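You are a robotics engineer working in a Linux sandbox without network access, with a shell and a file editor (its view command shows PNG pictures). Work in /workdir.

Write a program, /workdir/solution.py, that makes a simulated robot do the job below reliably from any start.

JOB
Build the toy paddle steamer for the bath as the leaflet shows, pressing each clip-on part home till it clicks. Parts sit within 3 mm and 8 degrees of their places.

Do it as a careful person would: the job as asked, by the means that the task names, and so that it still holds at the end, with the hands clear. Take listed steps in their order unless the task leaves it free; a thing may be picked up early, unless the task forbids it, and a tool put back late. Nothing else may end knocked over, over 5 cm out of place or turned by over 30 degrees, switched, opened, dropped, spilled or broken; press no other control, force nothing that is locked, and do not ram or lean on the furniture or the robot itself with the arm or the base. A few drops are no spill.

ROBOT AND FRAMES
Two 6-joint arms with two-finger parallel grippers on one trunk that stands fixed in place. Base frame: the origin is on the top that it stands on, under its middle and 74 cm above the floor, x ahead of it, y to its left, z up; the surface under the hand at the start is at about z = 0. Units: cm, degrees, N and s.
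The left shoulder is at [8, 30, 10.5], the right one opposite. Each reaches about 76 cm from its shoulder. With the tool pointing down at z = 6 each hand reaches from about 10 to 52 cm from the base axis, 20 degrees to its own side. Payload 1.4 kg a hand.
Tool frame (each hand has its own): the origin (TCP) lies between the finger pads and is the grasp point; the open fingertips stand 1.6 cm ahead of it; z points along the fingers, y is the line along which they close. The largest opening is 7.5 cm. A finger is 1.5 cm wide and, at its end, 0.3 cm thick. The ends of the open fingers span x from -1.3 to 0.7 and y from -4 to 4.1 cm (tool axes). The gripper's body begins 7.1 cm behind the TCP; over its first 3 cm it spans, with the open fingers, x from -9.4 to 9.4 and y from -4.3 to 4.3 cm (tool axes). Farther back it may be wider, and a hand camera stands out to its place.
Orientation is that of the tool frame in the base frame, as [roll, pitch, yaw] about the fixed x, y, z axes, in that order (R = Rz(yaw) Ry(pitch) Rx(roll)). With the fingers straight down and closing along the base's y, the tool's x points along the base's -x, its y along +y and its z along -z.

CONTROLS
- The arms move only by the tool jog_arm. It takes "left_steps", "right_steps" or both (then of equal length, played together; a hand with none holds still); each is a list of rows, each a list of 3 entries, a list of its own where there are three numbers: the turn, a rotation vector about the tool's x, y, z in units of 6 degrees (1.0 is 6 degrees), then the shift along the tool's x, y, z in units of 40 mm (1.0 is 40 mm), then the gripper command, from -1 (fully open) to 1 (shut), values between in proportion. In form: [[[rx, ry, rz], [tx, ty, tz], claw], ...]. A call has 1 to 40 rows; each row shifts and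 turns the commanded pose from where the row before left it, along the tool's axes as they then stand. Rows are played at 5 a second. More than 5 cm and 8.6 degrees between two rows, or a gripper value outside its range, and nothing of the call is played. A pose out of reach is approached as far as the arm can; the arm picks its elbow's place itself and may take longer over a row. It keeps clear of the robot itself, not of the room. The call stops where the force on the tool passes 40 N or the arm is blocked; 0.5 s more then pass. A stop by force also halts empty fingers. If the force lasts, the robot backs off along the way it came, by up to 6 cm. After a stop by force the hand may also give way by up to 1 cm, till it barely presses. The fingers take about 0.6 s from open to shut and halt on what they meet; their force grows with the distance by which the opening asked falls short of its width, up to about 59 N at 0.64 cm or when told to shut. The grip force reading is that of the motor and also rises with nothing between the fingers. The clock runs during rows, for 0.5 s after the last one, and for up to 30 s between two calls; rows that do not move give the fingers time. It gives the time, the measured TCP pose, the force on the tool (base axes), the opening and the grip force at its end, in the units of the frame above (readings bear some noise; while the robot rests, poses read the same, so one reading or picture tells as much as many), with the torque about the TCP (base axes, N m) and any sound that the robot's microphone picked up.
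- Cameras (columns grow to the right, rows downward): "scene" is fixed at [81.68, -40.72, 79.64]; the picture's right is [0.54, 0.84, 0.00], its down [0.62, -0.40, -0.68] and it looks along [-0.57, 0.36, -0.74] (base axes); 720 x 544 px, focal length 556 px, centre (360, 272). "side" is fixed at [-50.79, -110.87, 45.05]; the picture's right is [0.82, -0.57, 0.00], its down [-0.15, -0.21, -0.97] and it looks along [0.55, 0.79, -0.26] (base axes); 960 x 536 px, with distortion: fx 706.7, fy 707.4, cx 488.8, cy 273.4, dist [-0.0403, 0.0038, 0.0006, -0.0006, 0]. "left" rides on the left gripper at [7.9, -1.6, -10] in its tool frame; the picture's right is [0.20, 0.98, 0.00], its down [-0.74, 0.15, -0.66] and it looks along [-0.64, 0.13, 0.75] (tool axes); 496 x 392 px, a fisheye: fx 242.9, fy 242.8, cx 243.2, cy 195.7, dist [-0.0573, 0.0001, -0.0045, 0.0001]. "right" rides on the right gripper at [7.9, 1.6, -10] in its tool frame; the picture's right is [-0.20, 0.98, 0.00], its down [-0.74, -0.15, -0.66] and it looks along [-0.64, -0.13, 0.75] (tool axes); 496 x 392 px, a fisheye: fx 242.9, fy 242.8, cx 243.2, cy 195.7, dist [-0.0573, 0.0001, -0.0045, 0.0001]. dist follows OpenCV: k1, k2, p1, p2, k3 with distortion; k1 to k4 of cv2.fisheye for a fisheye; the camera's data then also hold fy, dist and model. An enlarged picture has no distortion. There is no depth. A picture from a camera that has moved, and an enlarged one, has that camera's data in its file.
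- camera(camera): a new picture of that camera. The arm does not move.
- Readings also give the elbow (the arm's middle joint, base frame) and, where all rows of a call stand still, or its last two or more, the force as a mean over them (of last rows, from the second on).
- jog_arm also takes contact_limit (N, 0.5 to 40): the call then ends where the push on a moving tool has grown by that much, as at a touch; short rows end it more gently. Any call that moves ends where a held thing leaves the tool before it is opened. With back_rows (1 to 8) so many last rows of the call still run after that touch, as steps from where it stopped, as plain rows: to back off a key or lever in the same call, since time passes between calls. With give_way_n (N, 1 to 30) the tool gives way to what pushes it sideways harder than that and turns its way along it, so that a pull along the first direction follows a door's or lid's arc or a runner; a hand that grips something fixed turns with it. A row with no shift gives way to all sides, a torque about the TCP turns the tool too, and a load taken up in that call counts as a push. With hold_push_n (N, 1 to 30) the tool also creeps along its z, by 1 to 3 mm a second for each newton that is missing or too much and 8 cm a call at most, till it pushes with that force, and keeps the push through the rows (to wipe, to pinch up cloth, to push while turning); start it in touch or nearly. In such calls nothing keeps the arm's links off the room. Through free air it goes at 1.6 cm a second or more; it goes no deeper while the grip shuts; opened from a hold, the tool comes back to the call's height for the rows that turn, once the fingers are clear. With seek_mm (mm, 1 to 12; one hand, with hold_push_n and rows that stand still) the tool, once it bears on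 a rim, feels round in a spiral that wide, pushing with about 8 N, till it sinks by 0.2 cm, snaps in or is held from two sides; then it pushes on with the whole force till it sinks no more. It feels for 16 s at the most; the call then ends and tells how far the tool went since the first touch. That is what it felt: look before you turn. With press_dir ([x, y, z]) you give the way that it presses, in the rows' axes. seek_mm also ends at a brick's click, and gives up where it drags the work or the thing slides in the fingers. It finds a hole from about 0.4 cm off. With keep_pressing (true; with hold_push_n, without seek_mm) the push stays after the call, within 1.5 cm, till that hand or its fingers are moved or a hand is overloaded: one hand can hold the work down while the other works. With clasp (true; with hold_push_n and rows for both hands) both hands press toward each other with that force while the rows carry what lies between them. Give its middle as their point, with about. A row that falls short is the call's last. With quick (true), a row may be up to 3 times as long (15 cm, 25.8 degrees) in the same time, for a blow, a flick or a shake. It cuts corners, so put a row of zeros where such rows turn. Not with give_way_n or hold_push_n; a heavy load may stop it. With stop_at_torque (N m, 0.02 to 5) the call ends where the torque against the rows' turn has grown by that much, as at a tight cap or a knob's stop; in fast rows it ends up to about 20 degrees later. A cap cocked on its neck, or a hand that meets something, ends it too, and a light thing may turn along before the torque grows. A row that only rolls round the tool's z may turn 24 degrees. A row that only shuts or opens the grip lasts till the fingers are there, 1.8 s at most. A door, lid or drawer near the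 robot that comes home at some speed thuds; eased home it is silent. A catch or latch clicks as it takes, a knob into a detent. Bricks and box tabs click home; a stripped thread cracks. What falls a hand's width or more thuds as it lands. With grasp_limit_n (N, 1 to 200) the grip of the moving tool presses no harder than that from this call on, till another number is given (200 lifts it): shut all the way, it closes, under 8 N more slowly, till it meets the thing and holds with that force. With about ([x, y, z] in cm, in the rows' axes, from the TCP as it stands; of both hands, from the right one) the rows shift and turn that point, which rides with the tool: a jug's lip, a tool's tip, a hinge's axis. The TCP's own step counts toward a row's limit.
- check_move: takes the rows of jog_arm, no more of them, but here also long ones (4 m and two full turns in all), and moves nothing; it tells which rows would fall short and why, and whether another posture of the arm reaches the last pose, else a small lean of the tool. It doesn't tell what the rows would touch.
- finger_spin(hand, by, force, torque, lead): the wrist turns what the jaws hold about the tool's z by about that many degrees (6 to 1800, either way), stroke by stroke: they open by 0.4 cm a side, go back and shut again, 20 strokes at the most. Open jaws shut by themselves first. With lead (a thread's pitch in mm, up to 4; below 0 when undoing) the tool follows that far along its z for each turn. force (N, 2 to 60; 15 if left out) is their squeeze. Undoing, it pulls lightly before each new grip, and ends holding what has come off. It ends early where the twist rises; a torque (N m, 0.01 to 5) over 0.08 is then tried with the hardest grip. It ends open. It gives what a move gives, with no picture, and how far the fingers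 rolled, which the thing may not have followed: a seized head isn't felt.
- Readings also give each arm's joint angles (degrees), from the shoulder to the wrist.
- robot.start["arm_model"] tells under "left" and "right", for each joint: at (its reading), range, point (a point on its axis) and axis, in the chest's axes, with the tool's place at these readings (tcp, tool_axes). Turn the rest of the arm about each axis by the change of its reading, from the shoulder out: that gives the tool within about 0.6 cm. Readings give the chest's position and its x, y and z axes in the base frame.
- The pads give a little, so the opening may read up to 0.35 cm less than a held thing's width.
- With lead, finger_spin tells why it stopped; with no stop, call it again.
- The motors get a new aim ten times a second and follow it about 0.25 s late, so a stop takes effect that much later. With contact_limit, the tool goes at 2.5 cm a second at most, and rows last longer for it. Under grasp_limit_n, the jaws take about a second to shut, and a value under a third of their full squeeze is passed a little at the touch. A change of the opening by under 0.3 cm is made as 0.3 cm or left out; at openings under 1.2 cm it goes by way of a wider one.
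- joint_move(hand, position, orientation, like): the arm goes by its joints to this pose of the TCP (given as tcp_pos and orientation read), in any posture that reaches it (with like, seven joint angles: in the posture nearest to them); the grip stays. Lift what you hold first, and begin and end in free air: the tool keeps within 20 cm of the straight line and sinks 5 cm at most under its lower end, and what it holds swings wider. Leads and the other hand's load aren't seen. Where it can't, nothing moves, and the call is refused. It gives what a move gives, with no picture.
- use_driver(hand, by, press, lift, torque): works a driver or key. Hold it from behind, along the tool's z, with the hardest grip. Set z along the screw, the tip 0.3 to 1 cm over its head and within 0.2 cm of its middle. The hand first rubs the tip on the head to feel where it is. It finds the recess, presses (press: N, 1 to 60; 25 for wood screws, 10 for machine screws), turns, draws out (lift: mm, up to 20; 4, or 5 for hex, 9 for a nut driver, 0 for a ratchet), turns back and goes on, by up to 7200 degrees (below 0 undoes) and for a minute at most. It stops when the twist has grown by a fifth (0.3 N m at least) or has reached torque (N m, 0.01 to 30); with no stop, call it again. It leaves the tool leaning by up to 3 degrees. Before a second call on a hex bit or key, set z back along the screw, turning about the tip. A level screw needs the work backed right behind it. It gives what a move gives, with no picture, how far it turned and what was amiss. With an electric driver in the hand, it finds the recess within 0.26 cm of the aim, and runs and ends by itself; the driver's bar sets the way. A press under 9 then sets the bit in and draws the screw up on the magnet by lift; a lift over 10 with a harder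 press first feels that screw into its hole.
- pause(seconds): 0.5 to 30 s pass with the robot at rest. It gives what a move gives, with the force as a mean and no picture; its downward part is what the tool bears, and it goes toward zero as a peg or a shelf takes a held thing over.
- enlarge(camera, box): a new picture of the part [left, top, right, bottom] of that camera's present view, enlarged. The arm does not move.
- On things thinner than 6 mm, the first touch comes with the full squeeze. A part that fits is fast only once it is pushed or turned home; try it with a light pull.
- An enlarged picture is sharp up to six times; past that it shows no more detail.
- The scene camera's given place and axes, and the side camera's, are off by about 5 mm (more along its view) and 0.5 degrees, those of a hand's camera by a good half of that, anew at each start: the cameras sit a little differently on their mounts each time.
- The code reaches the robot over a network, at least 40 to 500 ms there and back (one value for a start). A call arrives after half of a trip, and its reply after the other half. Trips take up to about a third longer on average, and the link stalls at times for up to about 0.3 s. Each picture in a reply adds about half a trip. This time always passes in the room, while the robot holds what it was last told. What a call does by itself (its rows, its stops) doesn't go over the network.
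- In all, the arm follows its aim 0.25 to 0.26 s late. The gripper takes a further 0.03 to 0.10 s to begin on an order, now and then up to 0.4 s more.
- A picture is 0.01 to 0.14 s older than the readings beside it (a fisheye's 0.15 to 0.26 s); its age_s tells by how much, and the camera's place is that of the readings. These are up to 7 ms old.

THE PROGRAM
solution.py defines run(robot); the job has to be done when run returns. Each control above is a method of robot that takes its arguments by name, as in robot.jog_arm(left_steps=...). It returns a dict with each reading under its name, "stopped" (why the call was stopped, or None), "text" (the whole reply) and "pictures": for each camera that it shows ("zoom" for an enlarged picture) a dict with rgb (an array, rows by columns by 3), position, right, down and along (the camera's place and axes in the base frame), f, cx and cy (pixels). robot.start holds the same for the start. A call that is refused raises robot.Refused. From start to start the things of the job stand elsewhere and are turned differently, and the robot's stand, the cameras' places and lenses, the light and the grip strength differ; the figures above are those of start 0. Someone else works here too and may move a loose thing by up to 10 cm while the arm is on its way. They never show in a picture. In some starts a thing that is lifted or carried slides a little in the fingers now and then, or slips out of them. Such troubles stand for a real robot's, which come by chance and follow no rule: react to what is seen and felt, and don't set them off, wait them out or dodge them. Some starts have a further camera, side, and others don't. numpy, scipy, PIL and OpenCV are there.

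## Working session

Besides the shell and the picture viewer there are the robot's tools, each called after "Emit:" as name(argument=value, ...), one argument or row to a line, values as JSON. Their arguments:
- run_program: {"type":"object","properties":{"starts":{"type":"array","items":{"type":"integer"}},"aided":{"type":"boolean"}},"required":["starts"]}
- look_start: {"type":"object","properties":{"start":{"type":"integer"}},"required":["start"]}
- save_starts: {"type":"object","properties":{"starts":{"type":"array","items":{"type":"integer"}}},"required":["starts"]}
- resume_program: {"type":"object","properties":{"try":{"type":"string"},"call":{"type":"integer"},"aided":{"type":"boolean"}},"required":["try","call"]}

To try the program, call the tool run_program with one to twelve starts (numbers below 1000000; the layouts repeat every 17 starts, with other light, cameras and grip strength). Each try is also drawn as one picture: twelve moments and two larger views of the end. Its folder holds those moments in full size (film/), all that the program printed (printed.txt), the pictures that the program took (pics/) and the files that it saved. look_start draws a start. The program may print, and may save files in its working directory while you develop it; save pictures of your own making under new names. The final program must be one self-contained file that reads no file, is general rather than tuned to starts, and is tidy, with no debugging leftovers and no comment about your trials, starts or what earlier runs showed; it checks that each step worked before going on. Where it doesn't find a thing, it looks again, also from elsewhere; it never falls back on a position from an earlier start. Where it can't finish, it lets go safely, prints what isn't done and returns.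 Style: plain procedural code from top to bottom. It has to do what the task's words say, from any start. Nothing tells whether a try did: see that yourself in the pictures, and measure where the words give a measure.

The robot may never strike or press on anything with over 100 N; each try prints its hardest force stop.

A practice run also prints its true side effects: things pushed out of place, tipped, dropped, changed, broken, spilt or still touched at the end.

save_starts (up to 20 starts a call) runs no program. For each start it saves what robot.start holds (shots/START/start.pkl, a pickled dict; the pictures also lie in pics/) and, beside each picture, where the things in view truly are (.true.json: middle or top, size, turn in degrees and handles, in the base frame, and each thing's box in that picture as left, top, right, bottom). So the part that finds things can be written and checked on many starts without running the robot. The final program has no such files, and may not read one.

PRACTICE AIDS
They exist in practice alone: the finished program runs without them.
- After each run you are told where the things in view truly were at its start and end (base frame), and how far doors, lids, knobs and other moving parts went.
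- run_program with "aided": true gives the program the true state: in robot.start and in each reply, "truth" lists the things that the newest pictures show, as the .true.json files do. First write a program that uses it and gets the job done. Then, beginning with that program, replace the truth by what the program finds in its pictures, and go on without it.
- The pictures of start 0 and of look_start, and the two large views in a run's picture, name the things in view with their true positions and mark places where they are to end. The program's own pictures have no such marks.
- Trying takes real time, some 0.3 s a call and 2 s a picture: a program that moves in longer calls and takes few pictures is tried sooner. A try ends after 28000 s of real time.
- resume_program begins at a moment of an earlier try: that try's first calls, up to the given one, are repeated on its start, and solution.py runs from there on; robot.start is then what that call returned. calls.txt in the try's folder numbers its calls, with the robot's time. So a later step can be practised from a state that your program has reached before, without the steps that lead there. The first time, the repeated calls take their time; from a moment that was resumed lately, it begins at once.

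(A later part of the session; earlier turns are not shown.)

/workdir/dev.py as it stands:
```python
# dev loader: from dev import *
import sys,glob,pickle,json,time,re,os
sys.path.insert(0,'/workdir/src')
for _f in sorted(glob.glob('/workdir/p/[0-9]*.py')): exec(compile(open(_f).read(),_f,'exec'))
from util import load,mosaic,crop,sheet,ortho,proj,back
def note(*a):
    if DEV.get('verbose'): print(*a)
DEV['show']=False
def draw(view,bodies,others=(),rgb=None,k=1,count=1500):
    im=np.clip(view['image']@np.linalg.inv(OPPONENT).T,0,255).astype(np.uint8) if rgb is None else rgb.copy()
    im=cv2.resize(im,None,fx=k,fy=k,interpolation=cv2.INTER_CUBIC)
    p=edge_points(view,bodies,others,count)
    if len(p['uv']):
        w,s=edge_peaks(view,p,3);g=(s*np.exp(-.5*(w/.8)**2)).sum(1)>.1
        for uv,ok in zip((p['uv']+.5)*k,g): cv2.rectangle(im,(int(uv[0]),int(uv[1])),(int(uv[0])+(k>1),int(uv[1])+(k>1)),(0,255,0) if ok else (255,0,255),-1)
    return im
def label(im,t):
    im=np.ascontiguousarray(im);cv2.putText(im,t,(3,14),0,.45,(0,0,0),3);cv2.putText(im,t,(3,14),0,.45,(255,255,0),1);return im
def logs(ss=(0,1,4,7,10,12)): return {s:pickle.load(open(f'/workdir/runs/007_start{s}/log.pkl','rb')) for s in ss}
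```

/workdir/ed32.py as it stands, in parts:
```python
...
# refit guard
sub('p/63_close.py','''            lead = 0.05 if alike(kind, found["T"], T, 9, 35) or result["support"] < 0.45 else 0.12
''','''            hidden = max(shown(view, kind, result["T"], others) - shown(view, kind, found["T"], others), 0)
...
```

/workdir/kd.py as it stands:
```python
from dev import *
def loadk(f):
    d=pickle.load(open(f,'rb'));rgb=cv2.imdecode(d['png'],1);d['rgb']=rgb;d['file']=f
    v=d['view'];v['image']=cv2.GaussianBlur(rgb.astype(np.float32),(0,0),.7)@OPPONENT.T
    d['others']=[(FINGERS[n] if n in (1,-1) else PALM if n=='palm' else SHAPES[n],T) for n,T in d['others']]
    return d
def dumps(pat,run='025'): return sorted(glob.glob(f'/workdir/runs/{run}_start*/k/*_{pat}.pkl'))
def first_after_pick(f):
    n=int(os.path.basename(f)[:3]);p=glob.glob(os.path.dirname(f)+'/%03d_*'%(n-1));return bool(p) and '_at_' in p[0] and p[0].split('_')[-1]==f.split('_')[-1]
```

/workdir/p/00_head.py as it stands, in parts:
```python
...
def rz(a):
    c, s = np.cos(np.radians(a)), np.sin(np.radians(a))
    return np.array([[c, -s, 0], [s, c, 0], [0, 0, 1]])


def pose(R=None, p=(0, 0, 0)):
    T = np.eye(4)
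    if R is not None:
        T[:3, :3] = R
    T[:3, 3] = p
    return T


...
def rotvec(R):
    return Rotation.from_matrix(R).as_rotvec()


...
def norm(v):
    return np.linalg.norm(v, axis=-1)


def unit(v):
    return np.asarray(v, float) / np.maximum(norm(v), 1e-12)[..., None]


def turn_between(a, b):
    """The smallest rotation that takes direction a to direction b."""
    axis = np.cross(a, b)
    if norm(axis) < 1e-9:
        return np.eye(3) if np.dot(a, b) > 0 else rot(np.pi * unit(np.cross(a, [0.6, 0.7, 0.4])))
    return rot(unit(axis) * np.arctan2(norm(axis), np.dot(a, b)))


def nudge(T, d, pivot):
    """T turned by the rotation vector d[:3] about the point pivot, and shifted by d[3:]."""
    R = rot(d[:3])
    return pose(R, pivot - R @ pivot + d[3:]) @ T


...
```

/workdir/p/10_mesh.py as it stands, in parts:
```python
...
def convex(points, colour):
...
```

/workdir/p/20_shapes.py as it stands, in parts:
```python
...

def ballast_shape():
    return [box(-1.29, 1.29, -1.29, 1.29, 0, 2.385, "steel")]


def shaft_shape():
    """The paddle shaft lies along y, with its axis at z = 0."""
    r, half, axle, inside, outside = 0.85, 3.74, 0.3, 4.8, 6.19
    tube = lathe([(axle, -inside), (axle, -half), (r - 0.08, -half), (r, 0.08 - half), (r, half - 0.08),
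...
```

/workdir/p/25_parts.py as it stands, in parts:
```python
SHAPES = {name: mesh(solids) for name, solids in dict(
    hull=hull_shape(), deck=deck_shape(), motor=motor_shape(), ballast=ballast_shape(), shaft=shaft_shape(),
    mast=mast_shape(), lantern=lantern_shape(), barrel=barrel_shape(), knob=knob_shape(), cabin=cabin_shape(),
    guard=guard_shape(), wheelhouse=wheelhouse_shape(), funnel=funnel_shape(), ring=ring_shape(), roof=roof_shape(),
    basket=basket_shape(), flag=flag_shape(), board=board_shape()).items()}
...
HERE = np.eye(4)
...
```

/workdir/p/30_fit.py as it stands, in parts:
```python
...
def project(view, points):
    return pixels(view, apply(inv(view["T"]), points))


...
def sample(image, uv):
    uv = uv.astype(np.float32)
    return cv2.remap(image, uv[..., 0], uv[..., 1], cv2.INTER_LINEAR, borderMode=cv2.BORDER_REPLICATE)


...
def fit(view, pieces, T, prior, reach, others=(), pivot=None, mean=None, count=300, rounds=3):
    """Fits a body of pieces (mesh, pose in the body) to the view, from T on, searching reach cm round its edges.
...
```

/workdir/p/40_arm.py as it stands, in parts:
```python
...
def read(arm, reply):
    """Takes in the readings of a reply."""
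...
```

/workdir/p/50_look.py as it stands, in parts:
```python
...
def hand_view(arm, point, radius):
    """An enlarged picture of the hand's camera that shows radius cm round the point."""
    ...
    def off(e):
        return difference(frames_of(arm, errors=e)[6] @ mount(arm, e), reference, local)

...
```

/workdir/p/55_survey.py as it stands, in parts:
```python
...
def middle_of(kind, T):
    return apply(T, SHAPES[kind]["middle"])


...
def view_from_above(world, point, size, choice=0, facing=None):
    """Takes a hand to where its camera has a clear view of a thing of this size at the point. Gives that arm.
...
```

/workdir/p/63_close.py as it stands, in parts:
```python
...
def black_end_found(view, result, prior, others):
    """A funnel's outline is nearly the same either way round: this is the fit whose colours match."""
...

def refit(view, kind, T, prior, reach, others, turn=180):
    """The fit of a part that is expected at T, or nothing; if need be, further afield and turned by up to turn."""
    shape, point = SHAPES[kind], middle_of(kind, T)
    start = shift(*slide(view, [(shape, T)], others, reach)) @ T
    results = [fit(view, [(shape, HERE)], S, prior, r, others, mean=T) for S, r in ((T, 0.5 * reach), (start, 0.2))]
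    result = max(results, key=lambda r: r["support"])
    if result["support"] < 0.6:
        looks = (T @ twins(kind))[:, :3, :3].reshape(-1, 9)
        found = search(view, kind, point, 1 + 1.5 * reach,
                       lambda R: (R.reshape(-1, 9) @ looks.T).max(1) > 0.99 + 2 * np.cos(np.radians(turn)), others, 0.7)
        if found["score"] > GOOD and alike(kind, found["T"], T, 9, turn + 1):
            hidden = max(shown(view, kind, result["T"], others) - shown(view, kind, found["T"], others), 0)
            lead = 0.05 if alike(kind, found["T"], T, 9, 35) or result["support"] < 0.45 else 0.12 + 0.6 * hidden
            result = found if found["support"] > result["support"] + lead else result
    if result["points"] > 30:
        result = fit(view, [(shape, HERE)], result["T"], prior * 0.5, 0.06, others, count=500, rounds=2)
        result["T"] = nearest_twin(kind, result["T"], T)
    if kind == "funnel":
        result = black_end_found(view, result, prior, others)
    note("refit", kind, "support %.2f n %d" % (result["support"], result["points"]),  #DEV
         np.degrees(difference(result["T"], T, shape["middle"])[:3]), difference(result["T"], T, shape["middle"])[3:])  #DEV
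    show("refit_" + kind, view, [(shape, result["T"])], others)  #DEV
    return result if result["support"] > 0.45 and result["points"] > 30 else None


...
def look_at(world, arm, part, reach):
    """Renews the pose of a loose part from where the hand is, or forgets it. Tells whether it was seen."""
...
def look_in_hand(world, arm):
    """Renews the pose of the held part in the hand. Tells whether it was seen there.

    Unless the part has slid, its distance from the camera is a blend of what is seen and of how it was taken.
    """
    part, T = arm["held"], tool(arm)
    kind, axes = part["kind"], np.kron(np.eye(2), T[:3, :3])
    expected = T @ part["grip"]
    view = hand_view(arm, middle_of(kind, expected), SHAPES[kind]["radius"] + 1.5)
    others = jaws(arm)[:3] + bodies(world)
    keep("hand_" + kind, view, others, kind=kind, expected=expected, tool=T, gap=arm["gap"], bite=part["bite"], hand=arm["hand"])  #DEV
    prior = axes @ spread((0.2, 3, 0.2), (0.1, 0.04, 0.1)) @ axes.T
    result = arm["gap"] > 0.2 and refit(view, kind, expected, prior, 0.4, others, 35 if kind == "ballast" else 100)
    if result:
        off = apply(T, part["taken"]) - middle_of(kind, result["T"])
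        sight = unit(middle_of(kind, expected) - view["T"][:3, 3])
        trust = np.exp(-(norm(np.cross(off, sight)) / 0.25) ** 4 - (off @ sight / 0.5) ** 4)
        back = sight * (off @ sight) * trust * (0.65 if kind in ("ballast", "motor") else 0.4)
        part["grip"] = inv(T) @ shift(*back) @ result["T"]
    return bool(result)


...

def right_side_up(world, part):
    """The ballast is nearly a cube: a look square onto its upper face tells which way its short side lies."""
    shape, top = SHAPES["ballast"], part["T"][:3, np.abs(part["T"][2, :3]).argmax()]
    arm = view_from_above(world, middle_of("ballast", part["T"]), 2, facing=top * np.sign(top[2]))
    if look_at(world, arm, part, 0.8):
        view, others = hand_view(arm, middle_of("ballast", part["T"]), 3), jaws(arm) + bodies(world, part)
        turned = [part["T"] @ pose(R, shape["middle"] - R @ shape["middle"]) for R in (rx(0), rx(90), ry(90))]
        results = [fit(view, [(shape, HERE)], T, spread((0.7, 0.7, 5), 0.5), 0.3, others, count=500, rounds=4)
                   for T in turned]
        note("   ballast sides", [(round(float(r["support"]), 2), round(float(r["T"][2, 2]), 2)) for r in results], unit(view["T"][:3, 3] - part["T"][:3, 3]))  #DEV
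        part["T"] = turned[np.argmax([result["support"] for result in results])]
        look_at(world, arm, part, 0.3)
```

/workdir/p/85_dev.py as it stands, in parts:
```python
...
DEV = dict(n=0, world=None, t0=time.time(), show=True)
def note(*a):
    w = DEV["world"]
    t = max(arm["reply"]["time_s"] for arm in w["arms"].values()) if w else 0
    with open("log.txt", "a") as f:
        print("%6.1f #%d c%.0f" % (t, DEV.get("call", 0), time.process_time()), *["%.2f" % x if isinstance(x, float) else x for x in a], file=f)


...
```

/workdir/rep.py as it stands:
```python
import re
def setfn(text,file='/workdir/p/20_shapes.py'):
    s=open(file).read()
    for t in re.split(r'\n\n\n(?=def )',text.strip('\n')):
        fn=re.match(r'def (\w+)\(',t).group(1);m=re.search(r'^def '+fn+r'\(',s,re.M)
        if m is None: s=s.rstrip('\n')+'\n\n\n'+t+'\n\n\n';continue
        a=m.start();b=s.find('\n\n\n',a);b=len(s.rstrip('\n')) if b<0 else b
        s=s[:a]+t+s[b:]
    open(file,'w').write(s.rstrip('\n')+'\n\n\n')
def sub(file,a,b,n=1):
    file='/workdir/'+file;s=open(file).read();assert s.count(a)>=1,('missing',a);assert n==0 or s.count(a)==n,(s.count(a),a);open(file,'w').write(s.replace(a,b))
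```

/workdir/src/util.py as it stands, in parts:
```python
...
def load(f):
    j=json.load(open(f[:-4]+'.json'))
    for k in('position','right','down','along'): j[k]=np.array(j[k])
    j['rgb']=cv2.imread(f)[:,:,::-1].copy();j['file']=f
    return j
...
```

View /workdir/v/a.jpg

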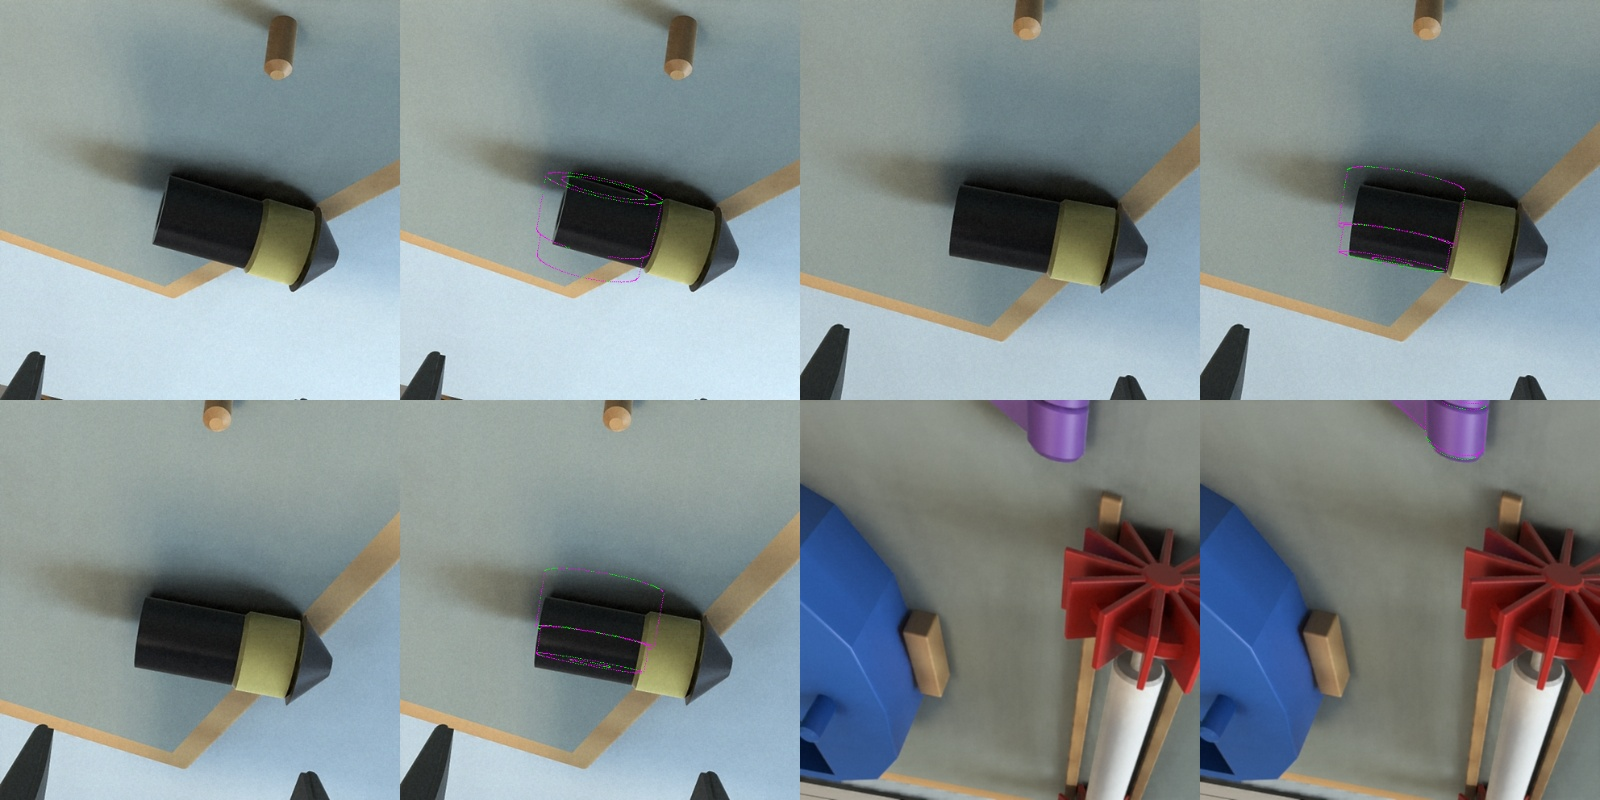

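```bash
cd /workdir; python - <<'EOF'
from rep import *
sub('p/63_close.py','''def refit(view, kind, T, prior, reach, others, turn=180):''','''def front_end_found(view, result, prior, others):
    """The cabin's ends differ only in what stands on its top: this is the better fit of the two ways round."""
    turned = fit(view, [(SHAPES["cabin"], HERE)], result["T"] @ pose(rz(180)), prior, 0.15, others, count=500)
    turned = fit(view, [(SHAPES["cabin"], HERE)], turned["T"], prior * 0.5, 0.06, others, count=500, rounds=2)
    note("   cabin %.2f turned %.2f" % (result["support"], turned["support"]))  #DEV
    return turned if turned["support"] > result["support"] + 0.06 else result


def refit(view, kind, T, prior, reach, others, turn=180):''')
sub('p/63_close.py','''        result = black_end_found(view, result, prior, others)
''','''        result = black_end_found(view, result, prior, others)
    elif kind == "cabin":
        result = front_end_found(view, result, prior, others)
''')
EOF
cat > t53.py <<'EOF'
# top-face discriminator for the ballast
from kd import *
data=pickle.load(open('/tmp/d47.pkl','rb'))
def widths(view,T):
    k=np.abs(T[2,:3]).argmax();n=T[:3,k]*np.sign(T[2,k]);top=middle_of('ballast',T)+1.24*n
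    a,b=T[:3,(k+1)%3],T[:3,(k+2)%3];out=[]
    s=np.arange(-1.6,1.601,.01);t=np.linspace(-.7,.7,15)
    for u,v in((a,b),(b,a)):
        X=top+s[None,:,None]*u+t[:,None,None]*v
        p=np.median(sample(view['image'],project(view,X)),0)
        out.append(p)
    return s,out
import matplotlib
EOF
python t53.py 2>&1 | tail -1; python - <<'EOF'
import pickle
d=pickle.load(open('/tmp/d47.pkl','rb'))
for i,e in enumerate(d): print(i,e['f'],e['log'][:60])
EOF
```

```text
ModuleNotFoundError: No module named 'matplotlib'
0 034_start103/k/009 [(0.74, 0.92), (0.74, 0.35), (0.56, -0.01)] [-0.1   0.08  0.
1 034_start103/k/012 [(0.84, 1.0), (0.83, -0.01), (0.7, 0.03)] [-0.14  0.05  0.99
2 034_start123/k/008 [(0.86, -0.98), (0.65, -0.07), (0.49, -0.21)] [0.06 0.08 1. 
3 034_start142/k/009 [(0.73, 0.92), (0.65, 0.01), (0.76, 0.36)] [-0.08 -0.05  1. 
4 034_start142/k/014 [(0.76, 0.37), (0.63, 0.0), (0.7, -0.92)] [-0.13 -0.06  0.99
5 034_start142/k/017 [(0.6, 0.91), (0.52, -0.38), (0.58, -0.0)] [ 0.   -0.32  0.9
6 034_start142/k/024 [(0.89, 1.0), (0.73, 0.01), (0.84, 0.0)] [ 0.09 -0.03  1.  ]
7 034_start160/k/012 [(0.74, -0.02), (0.66, -0.06), (0.78, -1.0)] [-0.21  0.02  0
8 034_start179/k/010 [(0.88, 1.0), (0.69, 0.0), (0.71, 0.02)] [0.04 0.08 1.  ]
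9 034_start197/k/017 [(0.67, 0.96), (0.8, -0.14), (0.71, -0.11)] [0.06 0.08 0.99]
10 034_start197/k/022 [(0.84, -0.02), (0.85, -0.02), (0.85, -1.0)] [0.05 0.01 1.  
11 034_start197/k/029 [(0.85, 1.0), (0.85, 0.03), (0.73, 0.05)] [0.06 0.06 1.  ]
12 034_start197/k/039 [(0.87, 1.0), (0.85, 0.0), (0.87, -0.02)] [ 0.09 -0.01  1.  
13 034_start197/k/042 [(0.87, 0.99), (0.85, -0.0), (0.73, 0.1)] [ 0.1  -0.01  1.  
14 034_start215/k/008 [(0.87, 0.01), (0.68, 0.01), (0.84, 1.0)] [0.01 0.05 1.  ]
15 034_start215/k/012 [(0.82, 0.02), (0.68, -1.0), (0.65, 0.07)] [-0.17  0.04  0.9
16 034_start215/k/020 [(0.82, 0.01), (0.58, 0.06), (0.56, 1.0)] [0.06 0.02 1.  ]
17 034_start215/k/024 [(0.78, 0.08), (0.6, 0.12), (0.68, 1.0)] [0.04 0.04 1.  ]
18 034_start215/k/028 [(0.74, 0.07), (0.47, 0.06), (0.53, 0.99)] [0.04 0.03 1.  ]
19 034_start215/k/032 [(0.68, -0.02), (0.67, -0.02), (0.84, 1.0)] [0.04 0.04 1.  ]
20 034_start234/k/010 [(0.72, 1.0), (0.7, 0.04), (0.76, -0.05)] [-0.13  0.14  0.98
21 034_start234/k/017 [(0.82, 0.09), (0.85, 0.05), (0.89, 1.0)] [0.04 0.   1.  ]
22 034_start252/k/008 [(0.84, 0.92), (0.81, -0.4), (0.73, 0.03)] [-0.1   0.35  0.9
23 034_start270/k/015 [(0.81, 0.98), (0.79, 0.07), (0.48, 0.16)] [0.02 0.08 1.  ]
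24 034_start288/k/008 [(0.72, 0.99), (0.68, -0.12), (0.67, -0.02)] [-0.    0.09  1
25 034_start301/k/012 [(0.77, 0.93), (0.8, -0.19), (0.73, -0.31)] [-0.18  0.3   0.
26 034_start301/k/016 [(0.76, -0.93), (0.64, -0.2), (0.65, 0.28)] [-0.21  0.31  0.
27 035_start340/k/010 [(0.89, 1.0), (0.72, 0.0), (0.84, 0.02)] [0.05 0.09 1.  ]
28 035_start340/k/013 [(0.88, 0.99), (0.68, 0.02), (0.82, 0.17)] [0.05 0.09 1.  ]
29 035_start359/k/014 [(0.7, 0.99), (0.7, -0.08), (0.69, 0.07)] [0.07 0.04 1.  ]
30 035_start359/k/017 [(0.78, 1.0), (0.52, 0.02), (0.75, -0.05)] [-0.12 -0.01  0.9
31 035_start377/k/008 [(0.88, 1.0), (0.69, -0.01), (0.72, 0.01)] [0.02 0.08 1.  ]
32 035_start396/k/008 [(0.87, -0.03), (0.64, -0.01), (0.78, -1.0)] [-0.09 -0.04  1
33 035_start396/k/015 [(0.87, -0.0), (0.52, -0.05), (0.67, 1.0)] [0.06 0.06 1.  ]
34 035_start396/k/018 [(0.73, -0.02), (0.45, 0.04), (0.63, 0.98)] [0.05 0.03 1.  ]
35 035_start396/k/021 [(0.42, 0.46), (0.4, 0.05), (0.45, 0.85)] [-0.13  0.06  0.99
36 035_start396/k/024 [(0.65, 0.01), (0.53, -1.0), (0.55, 0.05)] [-0.43 -0.04  0.9
37 035_start396/k/031 [(0.86, 1.0), (0.82, 0.01), (0.73, -0.0)] [0.03 0.08 1.  ]
38 035_start416/k/008 [(0.56, -0.02), (0.7, 0.01), (0.68, -1.0)] [-0.16 -0.14  0.9
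39 035_start416/k/012 [(0.62, -0.05), (0.7, 0.01), (0.88, -1.0)] [-0.01  0.09  1. 
40 035_start416/k/016 [(0.66, -0.98), (0.62, -0.13), (0.8, 0.1)] [0.05 0.07 1.  ]
41 035_start416/k/024 [(0.56, 0.03), (0.76, -1.0), (0.74, 0.02)] [-0.17  0.08  0.9
42 035_start436/k/022 [(0.88, -0.02), (0.67, 0.01), (0.85, -1.0)] [0.06 0.14 0.99]
43 035_start436/k/031 [(0.8, 0.0), (0.6, 0.06), (0.57, 1.0)] [0.04 0.01 1.  ]
44 035_start436/k/035 [(0.88, 0.03), (0.68, -0.01), (0.85, 1.0)] [0.06 0.03 1.  ]
45 035_start436/k/045 [(0.88, -0.06), (0.68, -1.0), (0.76, -0.0)] [0.06 0.02 1.  ]
46 035_start436/k/054 [(0.79, 0.01), (0.58, 0.09), (0.57, 1.0)] [0.05 0.02 1.  ]
47 035_start436/k/064 [(0.79, 0.02), (0.78, -1.0), (0.63, 0.04)] [-0.11  0.01  0.9
48 035_start436/k/072 [(0.88, 0.02), (0.56, -0.06), (0.85, 1.0)] [0.04 0.02 1.  ]
49 035_start436/k/077 [(0.72, 0.11), (0.52, -0.14), (0.53, 0.97)] [0.06 0.03 1.  ]
50 035_start436/k/081 [(0.85, 0.12), (0.74, -0.98), (0.45, 0.24)] [-0.1   0.07  0.
51 035_start436/k/085 [(0.72, -0.07), (0.34, 0.12), (0.76, -1.0)] [0.06 0.14 0.99]
52 035_start436/k/089 [(0.84, -1.0), (0.53, -0.17), (0.85, 0.02)] [0.08 0.09 0.99]
53 035_start436/k/094 [(0.88, 0.03), (0.51, -0.0), (0.85, 1.0)] [0.05 0.04 1.  ]
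54 035_start436/k/098 [(0.88, 0.02), (0.67, -0.0), (0.71, 1.0)] [0.06 0.03 1.  ]
55 035_start436/k/109 [(0.83, 0.13), (0.6, -0.96), (0.54, -0.07)] [0.04 0.04 1.  ]
56 035_start436/k/114 [(0.76, 0.04), (0.54, -1.0), (0.48, 0.01)] [-0.14 -0.1   0.9
57 035_start436/k/117 [(0.6, 0.05), (0.54, -0.99), (0.46, -0.05)] [-0.39 -0.16  0.
58 035_start436/k/125 [(0.87, 1.0), (0.72, -0.04), (0.85, -0.03)] [ 0.07 -0.03  1.
59 035_start454/k/020 [(0.76, 0.93), (0.7, -0.22), (0.67, -0.37)] [-0.17  0.32  0.
60 035_start454/k/025 [(0.71, -0.28), (0.64, -0.11), (0.79, -0.94)] [-0.01  0.15  
61 035_start454/k/054 [(0.88, 0.99), (0.57, 0.01), (0.81, -0.11)] [-0.06 -0.18  0.
62 035_start454/k/057 [(0.57, -0.05), (0.6, 0.92), (0.3, -0.43)] [-0.07 -0.56  0.8
63 035_start454/k/060 [(0.88, 0.99), (0.8, 0.01), (0.76, 0.06)] [-0.02  0.19  0.98
64 035_start454/k/066 [(0.88, 0.99), (0.78, 0.01), (0.86, 0.12)] [-0.03  0.17  0.9
65 035_start454/k/069 [(0.88, -0.99), (0.85, -0.1), (0.66, 0.2)] [-0.08 -0.15  0.9
66 035_start454/k/072 [(0.88, -0.99), (0.69, -0.17), (0.71, -0.0)] [-0.09 -0.2   0
67 035_start454/k/075 [(0.68, -0.11), (0.71, 1.0), (0.64, 0.08)] [-0.02 -0.14  0.9
68 035_start469/k/010 [(0.57, 0.05), (0.73, -0.08), (0.87, 1.0)] [0.12 0.08 0.99]
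69 035_start469/k/016 [(0.89, 1.0), (0.67, 0.03), (0.79, 0.02)] [0.05 0.06 1.  ]
70 035_start469/k/025 [(0.89, 1.0), (0.85, -0.01), (0.81, 0.04)] [ 0.1  -0.01  1. 
71 035_start482/k/009 [(0.72, 0.92), (0.58, -0.01), (0.69, -0.36)] [-0.08 -0.07  0
72 035_start500/k/010 [(0.81, 1.0), (0.85, 0.01), (0.67, -0.06)] [-0.14  0.06  0.9
73 035_start500/k/013 [(0.81, -0.04), (0.82, -1.0), (0.7, 0.04)] [-0.2   0.01  0.9
74 035_start500/k/016 [(0.82, -0.04), (0.68, -1.0), (0.69, 0.01)] [-0.21 -0.02  0.
75 035_start500/k/023 [(0.88, -0.05), (0.7, -0.01), (0.82, 1.0)] [0.05 0.01 1.  ]
76 035_start500/k/026 [(0.83, 0.19), (0.58, -0.02), (0.66, 0.97)] [0.05 0.03 1.  ]
77 035_start500/k/029 [(0.6, -0.04), (0.54, 0.25), (0.73, 0.98)] [-0.29  0.03  0.9
78 035_start500/k/032 [(0.88, -0.05), (0.68, 0.0), (0.71, 1.0)] [0.03 0.02 1.  ]
79 035_start500/k/040 [(0.73, 0.04), (0.85, 0.03), (0.72, -0.99)] [0.06 0.03 1.  ]
80 035_start500/k/043 [(0.85, 0.03), (0.76, -0.03), (0.69, -1.0)] [0.12 0.05 0.99]
81 035_start500/k/052 [(0.88, -0.05), (0.66, -0.02), (0.73, -1.0)] [0.03 0.03 1.  
82 035_start500/k/059 [(0.87, 1.0), (0.8, 0.05), (0.73, 0.04)] [ 0.1  -0.01  0.99]
83 035_start514/k/008 [(0.59, -0.05), (0.73, -0.15), (0.52, -0.98)] [0.11 0.08 0.9
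84 035_start514/k/015 [(0.88, -1.0), (0.7, -0.06), (0.79, 0.02)] [ 0.1  -0.02  1. 
85 035_start541/k/008 [(0.83, 0.91), (0.81, 0.36), (0.7, -0.02)] [-0.09  0.36  0.9
```

```bash
cd /workdir; cat > t53.py <<'EOF'
# top-face discriminator for the ballast
from kd import *
data=pickle.load(open('/tmp/d47.pkl','rb'))
def flat_width(view,top,u,v,thr):
    s=np.arange(.7,1.7,.01);t=np.linspace(-.7,.7,15);out=[]
    for side in (1,-1):
        p=sample(view['image'],project(view,top+side*s[None,:,None]*u+t[:,None,None]*v)).mean(0)
        slope=norm(p[6:]-p[:-6])/(p[0,0]+20)
        k=np.argmax(slope>thr)
        while k+1<len(slope) and slope[k+1]>slope[k] and k<0: k+=1
        out.append(s[k+6])
    return out
rows=[]
for i,e in enumerate(data):
    d=loadk(e['file']);view=d['view'];T=e['T']
    k=np.abs(T[2,:3]).argmax();n=T[:3,k]*np.sign(T[2,k]);top=middle_of('ballast',T)+1.24*n
    a,b=T[:3,(k+1)%3],T[:3,(k+2)%3]
    L=e['logT'];says='up' if abs(L[:3,2]@n)>.7 else 'a' if abs(L[:3,2]@a)>.7 else 'b'
    r=[(sum(flat_width(view,top,a,b,thr)),sum(flat_width(view,top,b,a,thr))) for thr in (.01,.02,.04)]
    print(i,e['f'][4:],'%-2s'%says,' '.join('%.2f %.2f (%+.2f) |'%(x,y,x-y) for x,y in r),'%.2f'%(unit(view['T'][:3,3]-top)@n))
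EOF
python t53.py
```

```text
0 start103/k/009 b  2.30 2.29 (+0.01) | 2.34 2.31 (+0.03) | 2.35 2.34 (+0.01) | 0.87
1 start103/k/012 up 2.26 2.29 (-0.03) | 2.28 2.31 (-0.03) | 2.30 2.34 (-0.04) | 0.99
2 start123/k/008 up 2.28 2.26 (+0.02) | 2.30 2.31 (-0.01) | 2.30 2.33 (-0.03) | 1.00
3 start142/k/009 a  2.32 2.33 (-0.01) | 2.35 2.34 (+0.01) | 2.39 2.37 (+0.02) | 0.85
4 start142/k/014 a  2.33 2.23 (+0.10) | 2.35 2.34 (+0.01) | 2.38 2.38 (+0.00) | 0.85
5 start142/k/017 up 2.29 2.29 (+0.00) | 2.33 2.31 (+0.02) | 2.35 2.35 (+0.00) | 0.83
6 start142/k/024 up 2.23 2.29 (-0.06) | 2.26 2.30 (-0.04) | 2.32 2.31 (+0.01) | 0.99
7 start160/k/012 up 2.31 2.08 (+0.23) | 2.31 2.10 (+0.21) | 2.33 2.10 (+0.23) | 0.98
8 start179/k/010 up 2.29 2.26 (+0.03) | 2.30 2.31 (-0.01) | 2.32 2.31 (+0.01) | 0.99
9 start197/k/017 b  2.25 2.27 (-0.02) | 2.32 2.29 (+0.03) | 2.32 2.31 (+0.01) | 1.00
10 start197/k/022 b  2.25 2.26 (-0.01) | 2.32 2.28 (+0.04) | 2.33 2.30 (+0.03) | 1.00
11 start197/k/029 up 2.26 2.24 (+0.02) | 2.28 2.29 (-0.01) | 2.30 2.32 (-0.02) | 1.00
12 start197/k/039 up 2.26 2.27 (-0.01) | 2.32 2.30 (+0.02) | 2.33 2.32 (+0.01) | 1.00
13 start197/k/042 up 2.31 2.27 (+0.04) | 2.32 2.29 (+0.03) | 2.32 2.30 (+0.02) | 1.00
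14 start215/k/008 b  2.30 2.07 (+0.23) | 2.31 2.09 (+0.22) | 2.33 2.14 (+0.19) | 0.99
15 start215/k/012 a  2.04 2.26 (-0.22) | 2.06 2.27 (-0.21) | 2.08 2.30 (-0.22) | 0.98
16 start215/k/020 b  2.29 2.07 (+0.22) | 2.30 2.12 (+0.18) | 2.31 2.13 (+0.18) | 0.99
17 start215/k/024 b  2.28 2.06 (+0.22) | 2.29 2.10 (+0.19) | 2.30 2.12 (+0.18) | 0.99
18 start215/k/028 b  2.27 2.06 (+0.21) | 2.29 2.10 (+0.19) | 2.30 2.12 (+0.18) | 0.99
19 start215/k/032 up 2.29 2.06 (+0.23) | 2.30 2.11 (+0.19) | 2.31 2.13 (+0.18) | 0.99
20 start234/k/010 a  2.31 2.29 (+0.02) | 2.32 2.32 (+0.00) | 2.32 2.32 (+0.00) | 0.98
21 start234/k/017 up 2.27 2.29 (-0.02) | 2.29 2.30 (-0.01) | 2.32 2.31 (+0.01) | 0.99
22 start252/k/008 up 2.27 2.21 (+0.06) | 2.28 2.27 (+0.01) | 2.31 2.30 (+0.01) | 0.98
23 start270/k/015 up 2.29 2.27 (+0.02) | 2.29 2.31 (-0.02) | 2.31 2.32 (-0.01) | 1.00
24 start288/k/008 up 2.29 2.29 (+0.00) | 2.29 2.29 (+0.00) | 2.31 2.32 (-0.01) | 1.00
25 start301/k/012 b  1.65 2.24 (-0.59) | 2.28 2.28 (+0.00) | 2.30 2.31 (-0.01) | 0.97
26 start301/k/016 up 2.22 2.27 (-0.05) | 2.30 2.29 (+0.01) | 2.32 2.31 (+0.01) | 0.97
27 start340/k/010 up 2.29 2.30 (-0.01) | 2.33 2.32 (+0.01) | 2.34 2.32 (+0.02) | 0.99
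28 start340/k/013 up 2.28 2.30 (-0.02) | 2.31 2.31 (+0.00) | 2.34 2.32 (+0.02) | 0.99
29 start359/k/014 b  2.28 2.29 (-0.01) | 2.30 2.31 (-0.01) | 2.35 2.31 (+0.04) | 1.00
30 start359/k/017 up 2.24 2.31 (-0.07) | 2.26 2.32 (-0.06) | 2.27 2.33 (-0.06) | 0.98
31 start377/k/008 up 2.30 2.28 (+0.02) | 2.31 2.31 (+0.00) | 2.32 2.32 (+0.00) | 1.00
32 start396/k/008 b  2.33 1.93 (+0.40) | 2.34 2.08 (+0.26) | 2.35 2.13 (+0.22) | 0.99
33 start396/k/015 b  2.30 2.09 (+0.21) | 2.33 2.13 (+0.20) | 2.34 2.16 (+0.18) | 0.99
34 start396/k/018 b  2.26 2.06 (+0.20) | 2.29 2.11 (+0.18) | 2.31 2.12 (+0.19) | 1.00
35 start396/k/021 up 2.26 2.09 (+0.17) | 2.32 2.10 (+0.22) | 2.33 2.13 (+0.20) | 0.99
36 start396/k/024 a  2.05 2.26 (-0.21) | 2.08 2.28 (-0.20) | 2.10 2.30 (-0.20) | 0.90
37 start396/k/031 up 2.28 2.30 (-0.02) | 2.30 2.32 (-0.02) | 2.32 2.33 (-0.01) | 1.00
38 start416/k/008 a  2.24 2.24 (+0.00) | 2.28 2.29 (-0.01) | 2.29 2.31 (-0.02) | 0.97
39 start416/k/012 up 2.28 2.22 (+0.06) | 2.29 2.26 (+0.03) | 2.30 2.27 (+0.03) | 0.99
40 start416/k/016 a  2.29 2.27 (+0.02) | 2.31 2.32 (-0.01) | 2.31 2.33 (-0.02) | 1.00
41 start416/k/024 up 2.25 2.22 (+0.03) | 2.26 2.24 (+0.02) | 2.27 2.28 (-0.01) | 0.99
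42 start436/k/022 b  2.31 2.10 (+0.21) | 2.32 2.13 (+0.19) | 2.33 2.14 (+0.19) | 0.99
43 start436/k/031 b  2.29 2.08 (+0.21) | 2.30 2.12 (+0.18) | 2.31 2.12 (+0.19) | 0.99
44 start436/k/035 b  2.29 2.10 (+0.19) | 2.31 2.12 (+0.19) | 2.32 2.14 (+0.18) | 0.99
45 start436/k/045 a  2.10 2.31 (-0.21) | 2.11 2.32 (-0.21) | 2.12 2.33 (-0.21) | 0.99
46 start436/k/054 b  2.30 2.07 (+0.23) | 2.30 2.11 (+0.19) | 2.32 2.13 (+0.19) | 0.99
47 start436/k/064 a  2.09 2.26 (-0.17) | 2.10 2.32 (-0.22) | 2.12 2.33 (-0.21) | 0.99
48 start436/k/072 b  2.30 2.08 (+0.22) | 2.30 2.11 (+0.19) | 2.32 2.12 (+0.20) | 0.99
49 start436/k/077 b  2.31 2.08 (+0.23) | 2.32 2.08 (+0.24) | 2.33 2.10 (+0.23) | 0.98
50 start436/k/081 a  2.11 2.30 (-0.19) | 2.12 2.31 (-0.19) | 2.13 2.32 (-0.19) | 0.99
51 start436/k/085 up 2.30 2.08 (+0.22) | 2.30 2.12 (+0.18) | 2.32 2.13 (+0.19) | 0.99
52 start436/k/089 a  2.10 2.31 (-0.21) | 2.14 2.32 (-0.18) | 2.14 2.33 (-0.19) | 0.99
53 start436/k/094 b  2.29 2.10 (+0.19) | 2.30 2.11 (+0.19) | 2.31 2.12 (+0.19) | 0.99
54 start436/k/098 b  2.30 2.11 (+0.19) | 2.31 2.12 (+0.19) | 2.32 2.14 (+0.18) | 0.99
55 start436/k/109 a  2.10 2.31 (-0.21) | 2.11 2.31 (-0.20) | 2.13 2.33 (-0.20) | 0.99
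56 start436/k/114 a  2.08 2.29 (-0.21) | 2.10 2.30 (-0.20) | 2.12 2.33 (-0.21) | 0.99
57 start436/k/117 a  2.03 2.27 (-0.24) | 2.05 2.29 (-0.24) | 2.10 2.31 (-0.21) | 0.91
58 start436/k/125 up 2.28 2.29 (-0.01) | 2.31 2.31 (+0.00) | 2.33 2.31 (+0.02) | 1.00
59 start454/k/020 up 2.22 2.26 (-0.04) | 2.31 2.29 (+0.02) | 2.35 2.36 (-0.01) | 0.97
60 start454/k/025 up 2.28 2.26 (+0.02) | 2.29 2.30 (-0.01) | 2.30 2.31 (-0.01) | 0.97
61 start454/k/054 up 2.28 2.28 (+0.00) | 2.32 2.30 (+0.02) | 2.36 2.30 (+0.06) | 0.97
62 start454/k/057 up 2.09 1.92 (+0.17) | 2.11 1.96 (+0.15) | 2.13 1.97 (+0.16) | 0.96
63 start454/k/060 up 2.32 2.32 (+0.00) | 2.34 2.33 (+0.01) | 2.35 2.35 (+0.00) | 0.98
64 start454/k/066 up 2.29 2.29 (+0.00) | 2.31 2.31 (+0.00) | 2.33 2.33 (+0.00) | 0.98
65 start454/k/069 up 2.28 2.29 (-0.01) | 2.28 2.30 (-0.02) | 2.30 2.32 (-0.02) | 0.98
66 start454/k/072 up 2.29 2.27 (+0.02) | 2.29 2.29 (+0.00) | 2.31 2.33 (-0.02) | 0.98
67 start454/k/075 up 2.29 2.28 (+0.01) | 2.31 2.31 (+0.00) | 2.32 2.32 (+0.00) | 0.98
68 start469/k/010 up 2.21 2.23 (-0.02) | 2.25 2.23 (+0.02) | 2.27 2.25 (+0.02) | 0.99
69 start469/k/016 up 2.29 2.28 (+0.01) | 2.30 2.29 (+0.01) | 2.31 2.33 (-0.02) | 1.00
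70 start469/k/025 up 2.30 2.31 (-0.01) | 2.30 2.33 (-0.03) | 2.32 2.33 (-0.01) | 0.99
71 start482/k/009 up 2.32 2.33 (-0.01) | 2.35 2.36 (-0.01) | 2.38 2.43 (-0.05) | 0.85
72 start500/k/010 a  2.05 2.27 (-0.22) | 2.07 2.32 (-0.25) | 2.09 2.33 (-0.24) | 0.98
73 start500/k/013 up 2.05 2.30 (-0.25) | 2.08 2.31 (-0.23) | 2.09 2.33 (-0.24) | 0.98
74 start500/k/016 a  2.07 2.31 (-0.24) | 2.09 2.32 (-0.23) | 2.10 2.33 (-0.23) | 0.98
75 start500/k/023 b  2.28 2.10 (+0.18) | 2.30 2.10 (+0.20) | 2.34 2.12 (+0.22) | 0.99
76 start500/k/026 b  2.28 2.10 (+0.18) | 2.33 2.11 (+0.22) | 2.33 2.12 (+0.21) | 1.00
77 start500/k/029 up 2.29 2.08 (+0.21) | 2.30 2.10 (+0.20) | 2.32 2.11 (+0.21) | 0.96
78 start500/k/032 b  2.28 2.09 (+0.19) | 2.33 2.11 (+0.22) | 2.34 2.13 (+0.21) | 0.99
79 start500/k/040 b  2.27 2.30 (-0.03) | 2.28 2.30 (-0.02) | 2.33 2.32 (+0.01) | 0.99
80 start500/k/043 b  2.27 2.25 (+0.02) | 2.28 2.26 (+0.02) | 2.33 2.28 (+0.05) | 0.98
81 start500/k/052 b  2.29 2.10 (+0.19) | 2.33 2.11 (+0.22) | 2.34 2.12 (+0.22) | 0.99
82 start500/k/059 up 2.26 2.29 (-0.03) | 2.28 2.31 (-0.03) | 2.33 2.31 (+0.02) | 0.99
83 start514/k/008 b  2.29 2.30 (-0.01) | 2.30 2.32 (-0.02) | 2.31 2.33 (-0.02) | 1.00
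84 start514/k/015 up 2.28 2.28 (+0.00) | 2.29 2.28 (+0.01) | 2.31 2.33 (-0.02) | 1.00
85 start541/k/008 up 2.25 2.26 (-0.01) | 2.27 2.31 (-0.04) | 2.33 2.36 (-0.03) | 0.98
```

```bash
cd /workdir; python - <<'EOF'
from rep import *
setfn('''
def ballast_shape():
    """Nearly a cube, with its edges taken off."""
    corners = np.array([(x, y, z) for x in (-1, 1) for y in (-1, 1) for z in (-1, 1)])
    points = corners[:, None] * ((1.29, 1.29, 1.19) - 0.11 * (1 - np.eye(3))) + (0, 0, 1.19)
    return [convex(points.reshape(-1, 3), "steel")]
''')
s=open('p/63_close.py').read()
s=s[:s.index('def right_side_up')]+'''def flat_width(view, middle, along, across):
    """How wide the evenly coloured face round a point is in one direction."""
    lengths, width = np.arange(0.7, 1.7, 0.01), 0
    for side in (1, -1):
        places = middle + side * lengths[:, None] * along + np.linspace(-0.7, 0.7, 15)[:, None, None] * across
        profile = sample(view["image"], project(view, places)).mean(0)
        width += lengths[6 + np.argmax(norm(profile[6:] - profile[:-6]) > 0.035 * (profile[0, 0] + 20))]
    return width


def upright_first(T):
    """The axes of a pose, beginning with the one that stands most nearly upright."""
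    return np.roll(T[:3, :3].T, -np.abs(T[2, :3]).argmax(), 0)


def right_side_up(world, part):
    """The ballast is nearly a cube: a look square onto its upper face tells which way its short side lies."""
    up = upright_first(part["T"])[0]
    arm = view_from_above(world, middle_of("ballast", part["T"]), 2, facing=up * np.sign(up[2]))
    if look_at(world, arm, part, 0.8):
        middle, (up, x, y) = middle_of("ballast", part["T"]), upright_first(part["T"])
        view, top = hand_view(arm, middle, 3), middle + 1.24 * up * np.sign(up[2])
        length, width = flat_width(view, top, x, y), flat_width(view, top, y, x)
        note("   ballast sides %.2f %.2f" % (length, width), part["T"][2, 2], unit(view["T"][:3, 3] - top) @ up)  #DEV
        if 1.9 < min(length, width) and max(length, width) < 2.55:
            short = up if abs(length - width) < 0.11 else x if length < width else y
            part["T"] = nudge(part["T"], np.r_[rotvec(turn_between(part["T"][:3, 2], short)), 0, 0, 0], middle)
        look_at(world, arm, part, 0.3)


'''
open('p/63_close.py','w').write(s)
sub('p/63_close.py','''    if result["support"] < 0.6:
        looks =''','''    if result["support"] < 0.6:
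        turn = 40 if kind == "ballast" else turn
        looks =''')
sub('p/63_close.py','''others, 35 if kind == "ballast" else 100)''','''others, 100)''')
EOF
grep -n "def convex" -A8 p/10_mesh.py; grep -h "identify.*ballast" runs/035_start{340,436,500}/log.txt | head -20; ls runs/035_start340/pics | head -5; cat runs/035_start340/pics/010_zoom.json; cat pics.py
```

```text
30:def convex(points, colour):
31-    V = np.array(points, float)
32-    hull = ConvexHull(V)
33-    F = hull.simplices.copy()
34-    flipped = (np.cross(V[F[:, 1]] - V[F[:, 0]], V[F[:, 2]] - V[F[:, 0]]) * hull.equations[:, :3]).sum(1) < 0
35-    F[flipped] = F[flipped, ::-1]
36-    return V, F, np.full(len(F), COLOURS.index(colour))
37-
38-
  32.1 #35 c11 identify [48.07 28.22  1.5 ] [('ballast', '0.65')]
  30.6 #35 c10 identify [42.53 32.93  1.5 ] [('ballast', '0.75')]
 709.0 #451 c79 identify [30.81 24.14  2.49] [('ballast', '0.53')]
 725.5 #462 c84 identify [31.42 23.97  2.6 ] [('ballast', '0.57')]
  26.4 #38 c11 identify [53.05 38.94  1.5 ] [('ballast', '0.84')]
 182.5 #150 c35 identify [50.22 46.23  1.  ] [('ballast', '0.59')]
 182.5 #151 c36 identify [50.22 46.23  1.  ] [('ballast', '0.60')]
 182.5 #152 c36 identify [50.69 46.54  1.  ] [('ballast', '0.60')]
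 192.8 #155 c37 identify [50.09 45.87  1.19] [('ballast', '0.63')]
 311.3 #238 c54 identify [26.32 17.04  2.67] [('ballast', '0.52')]
000_left.json
000_left.png
000_right.json
000_right.png
000_scene.json
# pics.py RUN n1 n2 ... [-c cols] [-s size]: sheet of debug pictures -> v/s.jpg
import sys,glob,cv2,numpy as np
a=sys.argv[1:];cols=4;size=400
if '-c' in a: i=a.index('-c');cols=int(a[i+1]);del a[i:i+2]
if '-s' in a: i=a.index('-s');size=int(a[i+1]);del a[i:i+2]
ims=[];run=None
for x in a:
    if '_' in x: run=glob.glob('/workdir/runs/*'+x)[-1];continue
    for n in (range(int(x.split('-')[0]),int(x.split('-')[1])+1) if '-' in x else [int(x)]):
        for f in glob.glob(run+'/d/%03d_*.jpg'%n):
            im=cv2.resize(cv2.imread(f),(size,size),interpolation=cv2.INTER_AREA);t=f.split('/')[-1][:-4]
            cv2.putText(im,t,(3,14),0,.45,(0,0,0),3);cv2.putText(im,t,(3,14),0,.45,(0,255,255),1);ims.append(im)
while len(ims)%cols and len(ims)>cols: ims.append(0*ims[0])
cv2.imwrite('/workdir/v/s.jpg',np.vstack([np.hstack(ims[i:i+cols]) for i in range(0,len(ims),cols)]),[1,88])cat: runs/035_start340/pics/010_zoom.json: No such file or directory
```

```bash
cd /workdir; ls runs/035_start340/pics | sed -n 5,16p; ls runs/035_start340/pics | wc -l; ls runs/035_start340/pics | grep -i zoom | head -3; f=$(ls runs/035_start340/pics/*.json | sed -n 12p); echo $f; cat $f; sed -n 1,45p runs/035_start340/calls.txt | cut -c1-150; grep -n "def load" -A12 src/util.py
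```

```text
000_scene.json
000_scene.png
000_side.json
000_side.png
005_zoom.json
005_zoom.png
007_zoom.json
007_zoom.png
008_zoom.json
008_zoom.png
011_zoom.json
011_zoom.png
922
005_zoom.json
005_zoom.png
007_zoom.json
runs/035_start340/pics/022_zoom.json
{"position": [19.42, 14.15, 26.73], "right": [0.543, 0.8392, -0.03], "down": [0.5395, -0.3213, 0.7783], "along": [0.6435, -0.4387, -0.6272], "f": 115.6, "cx": 247.8, "cy": 247.8, "age_s": 0.222}1 3.5 s jog_arm
2 5.0 s jog_arm
3 7.2 s jog_arm
4 7.9 s enlarge
5 9.6 s jog_arm
6 10.3 s enlarge
7 10.9 s enlarge
8 14.2 s jog_arm
9 14.9 s enlarge
10 18.1 s jog_arm
11 18.9 s enlarge
12 23.6 s jog_arm
13 24.3 s enlarge
14 27.5 s jog_arm
15 28.1 s enlarge
16 30.2 s jog_arm
17 32.1 s jog_arm
18 32.8 s enlarge
19 33.4 s enlarge
20 34.7 s enlarge
21 35.8 s enlarge
22 36.9 s enlarge
23 38.0 s enlarge
24 38.6 s enlarge
25 39.5 s enlarge
26 41.1 s enlarge
27 42.2 s enlarge
28 43.4 s enlarge
29 44.3 s enlarge
30 45.1 s enlarge
31 46.3 s enlarge
32 47.1 s enlarge
33 48.2 s enlarge
34 49.0 s enlarge
35 49.9 s enlarge
36 52.9 s jog_arm
37 53.5 s enlarge
38 54.2 s enlarge
39 56.9 s jog_arm
40 57.6 s enlarge
41 60.3 s jog_arm
42 61.0 s enlarge
43 61.7 s enlarge
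44 62.6 s enlarge
45 63.3 s enlarge
2:def load(f):
3-    j=json.load(open(f[:-4]+'.json'))
4-    for k in('position','right','down','along'): j[k]=np.array(j[k])
5-    j['rgb']=cv2.imread(f)[:,:,::-1].copy();j['file']=f
6-    return j
7-def proj(p,X):
8-    d=np.array(X,float)-p['position']; return np.stack([p['cx']+p['f']*(d@p['right'])/(d@p['along']),p['cy']+p['f']*(d@p['down'])/(d@p['along'])],-1)
9-def back(p,uv,z):
10-    d=p['along']+p['right']*(uv[0]-p['cx'])/p['f']+p['down']*(uv[1]-p['cy'])/p['f'];return p['position']+d*(z-p['position'][2])/d[2]
11-_m={}
12-def mosaic(run):
13-    if run in _m: return _m[run]
14-    ps=[load(f) for f in sorted(glob.glob(run+'/pics/*zoom.png'))]
```

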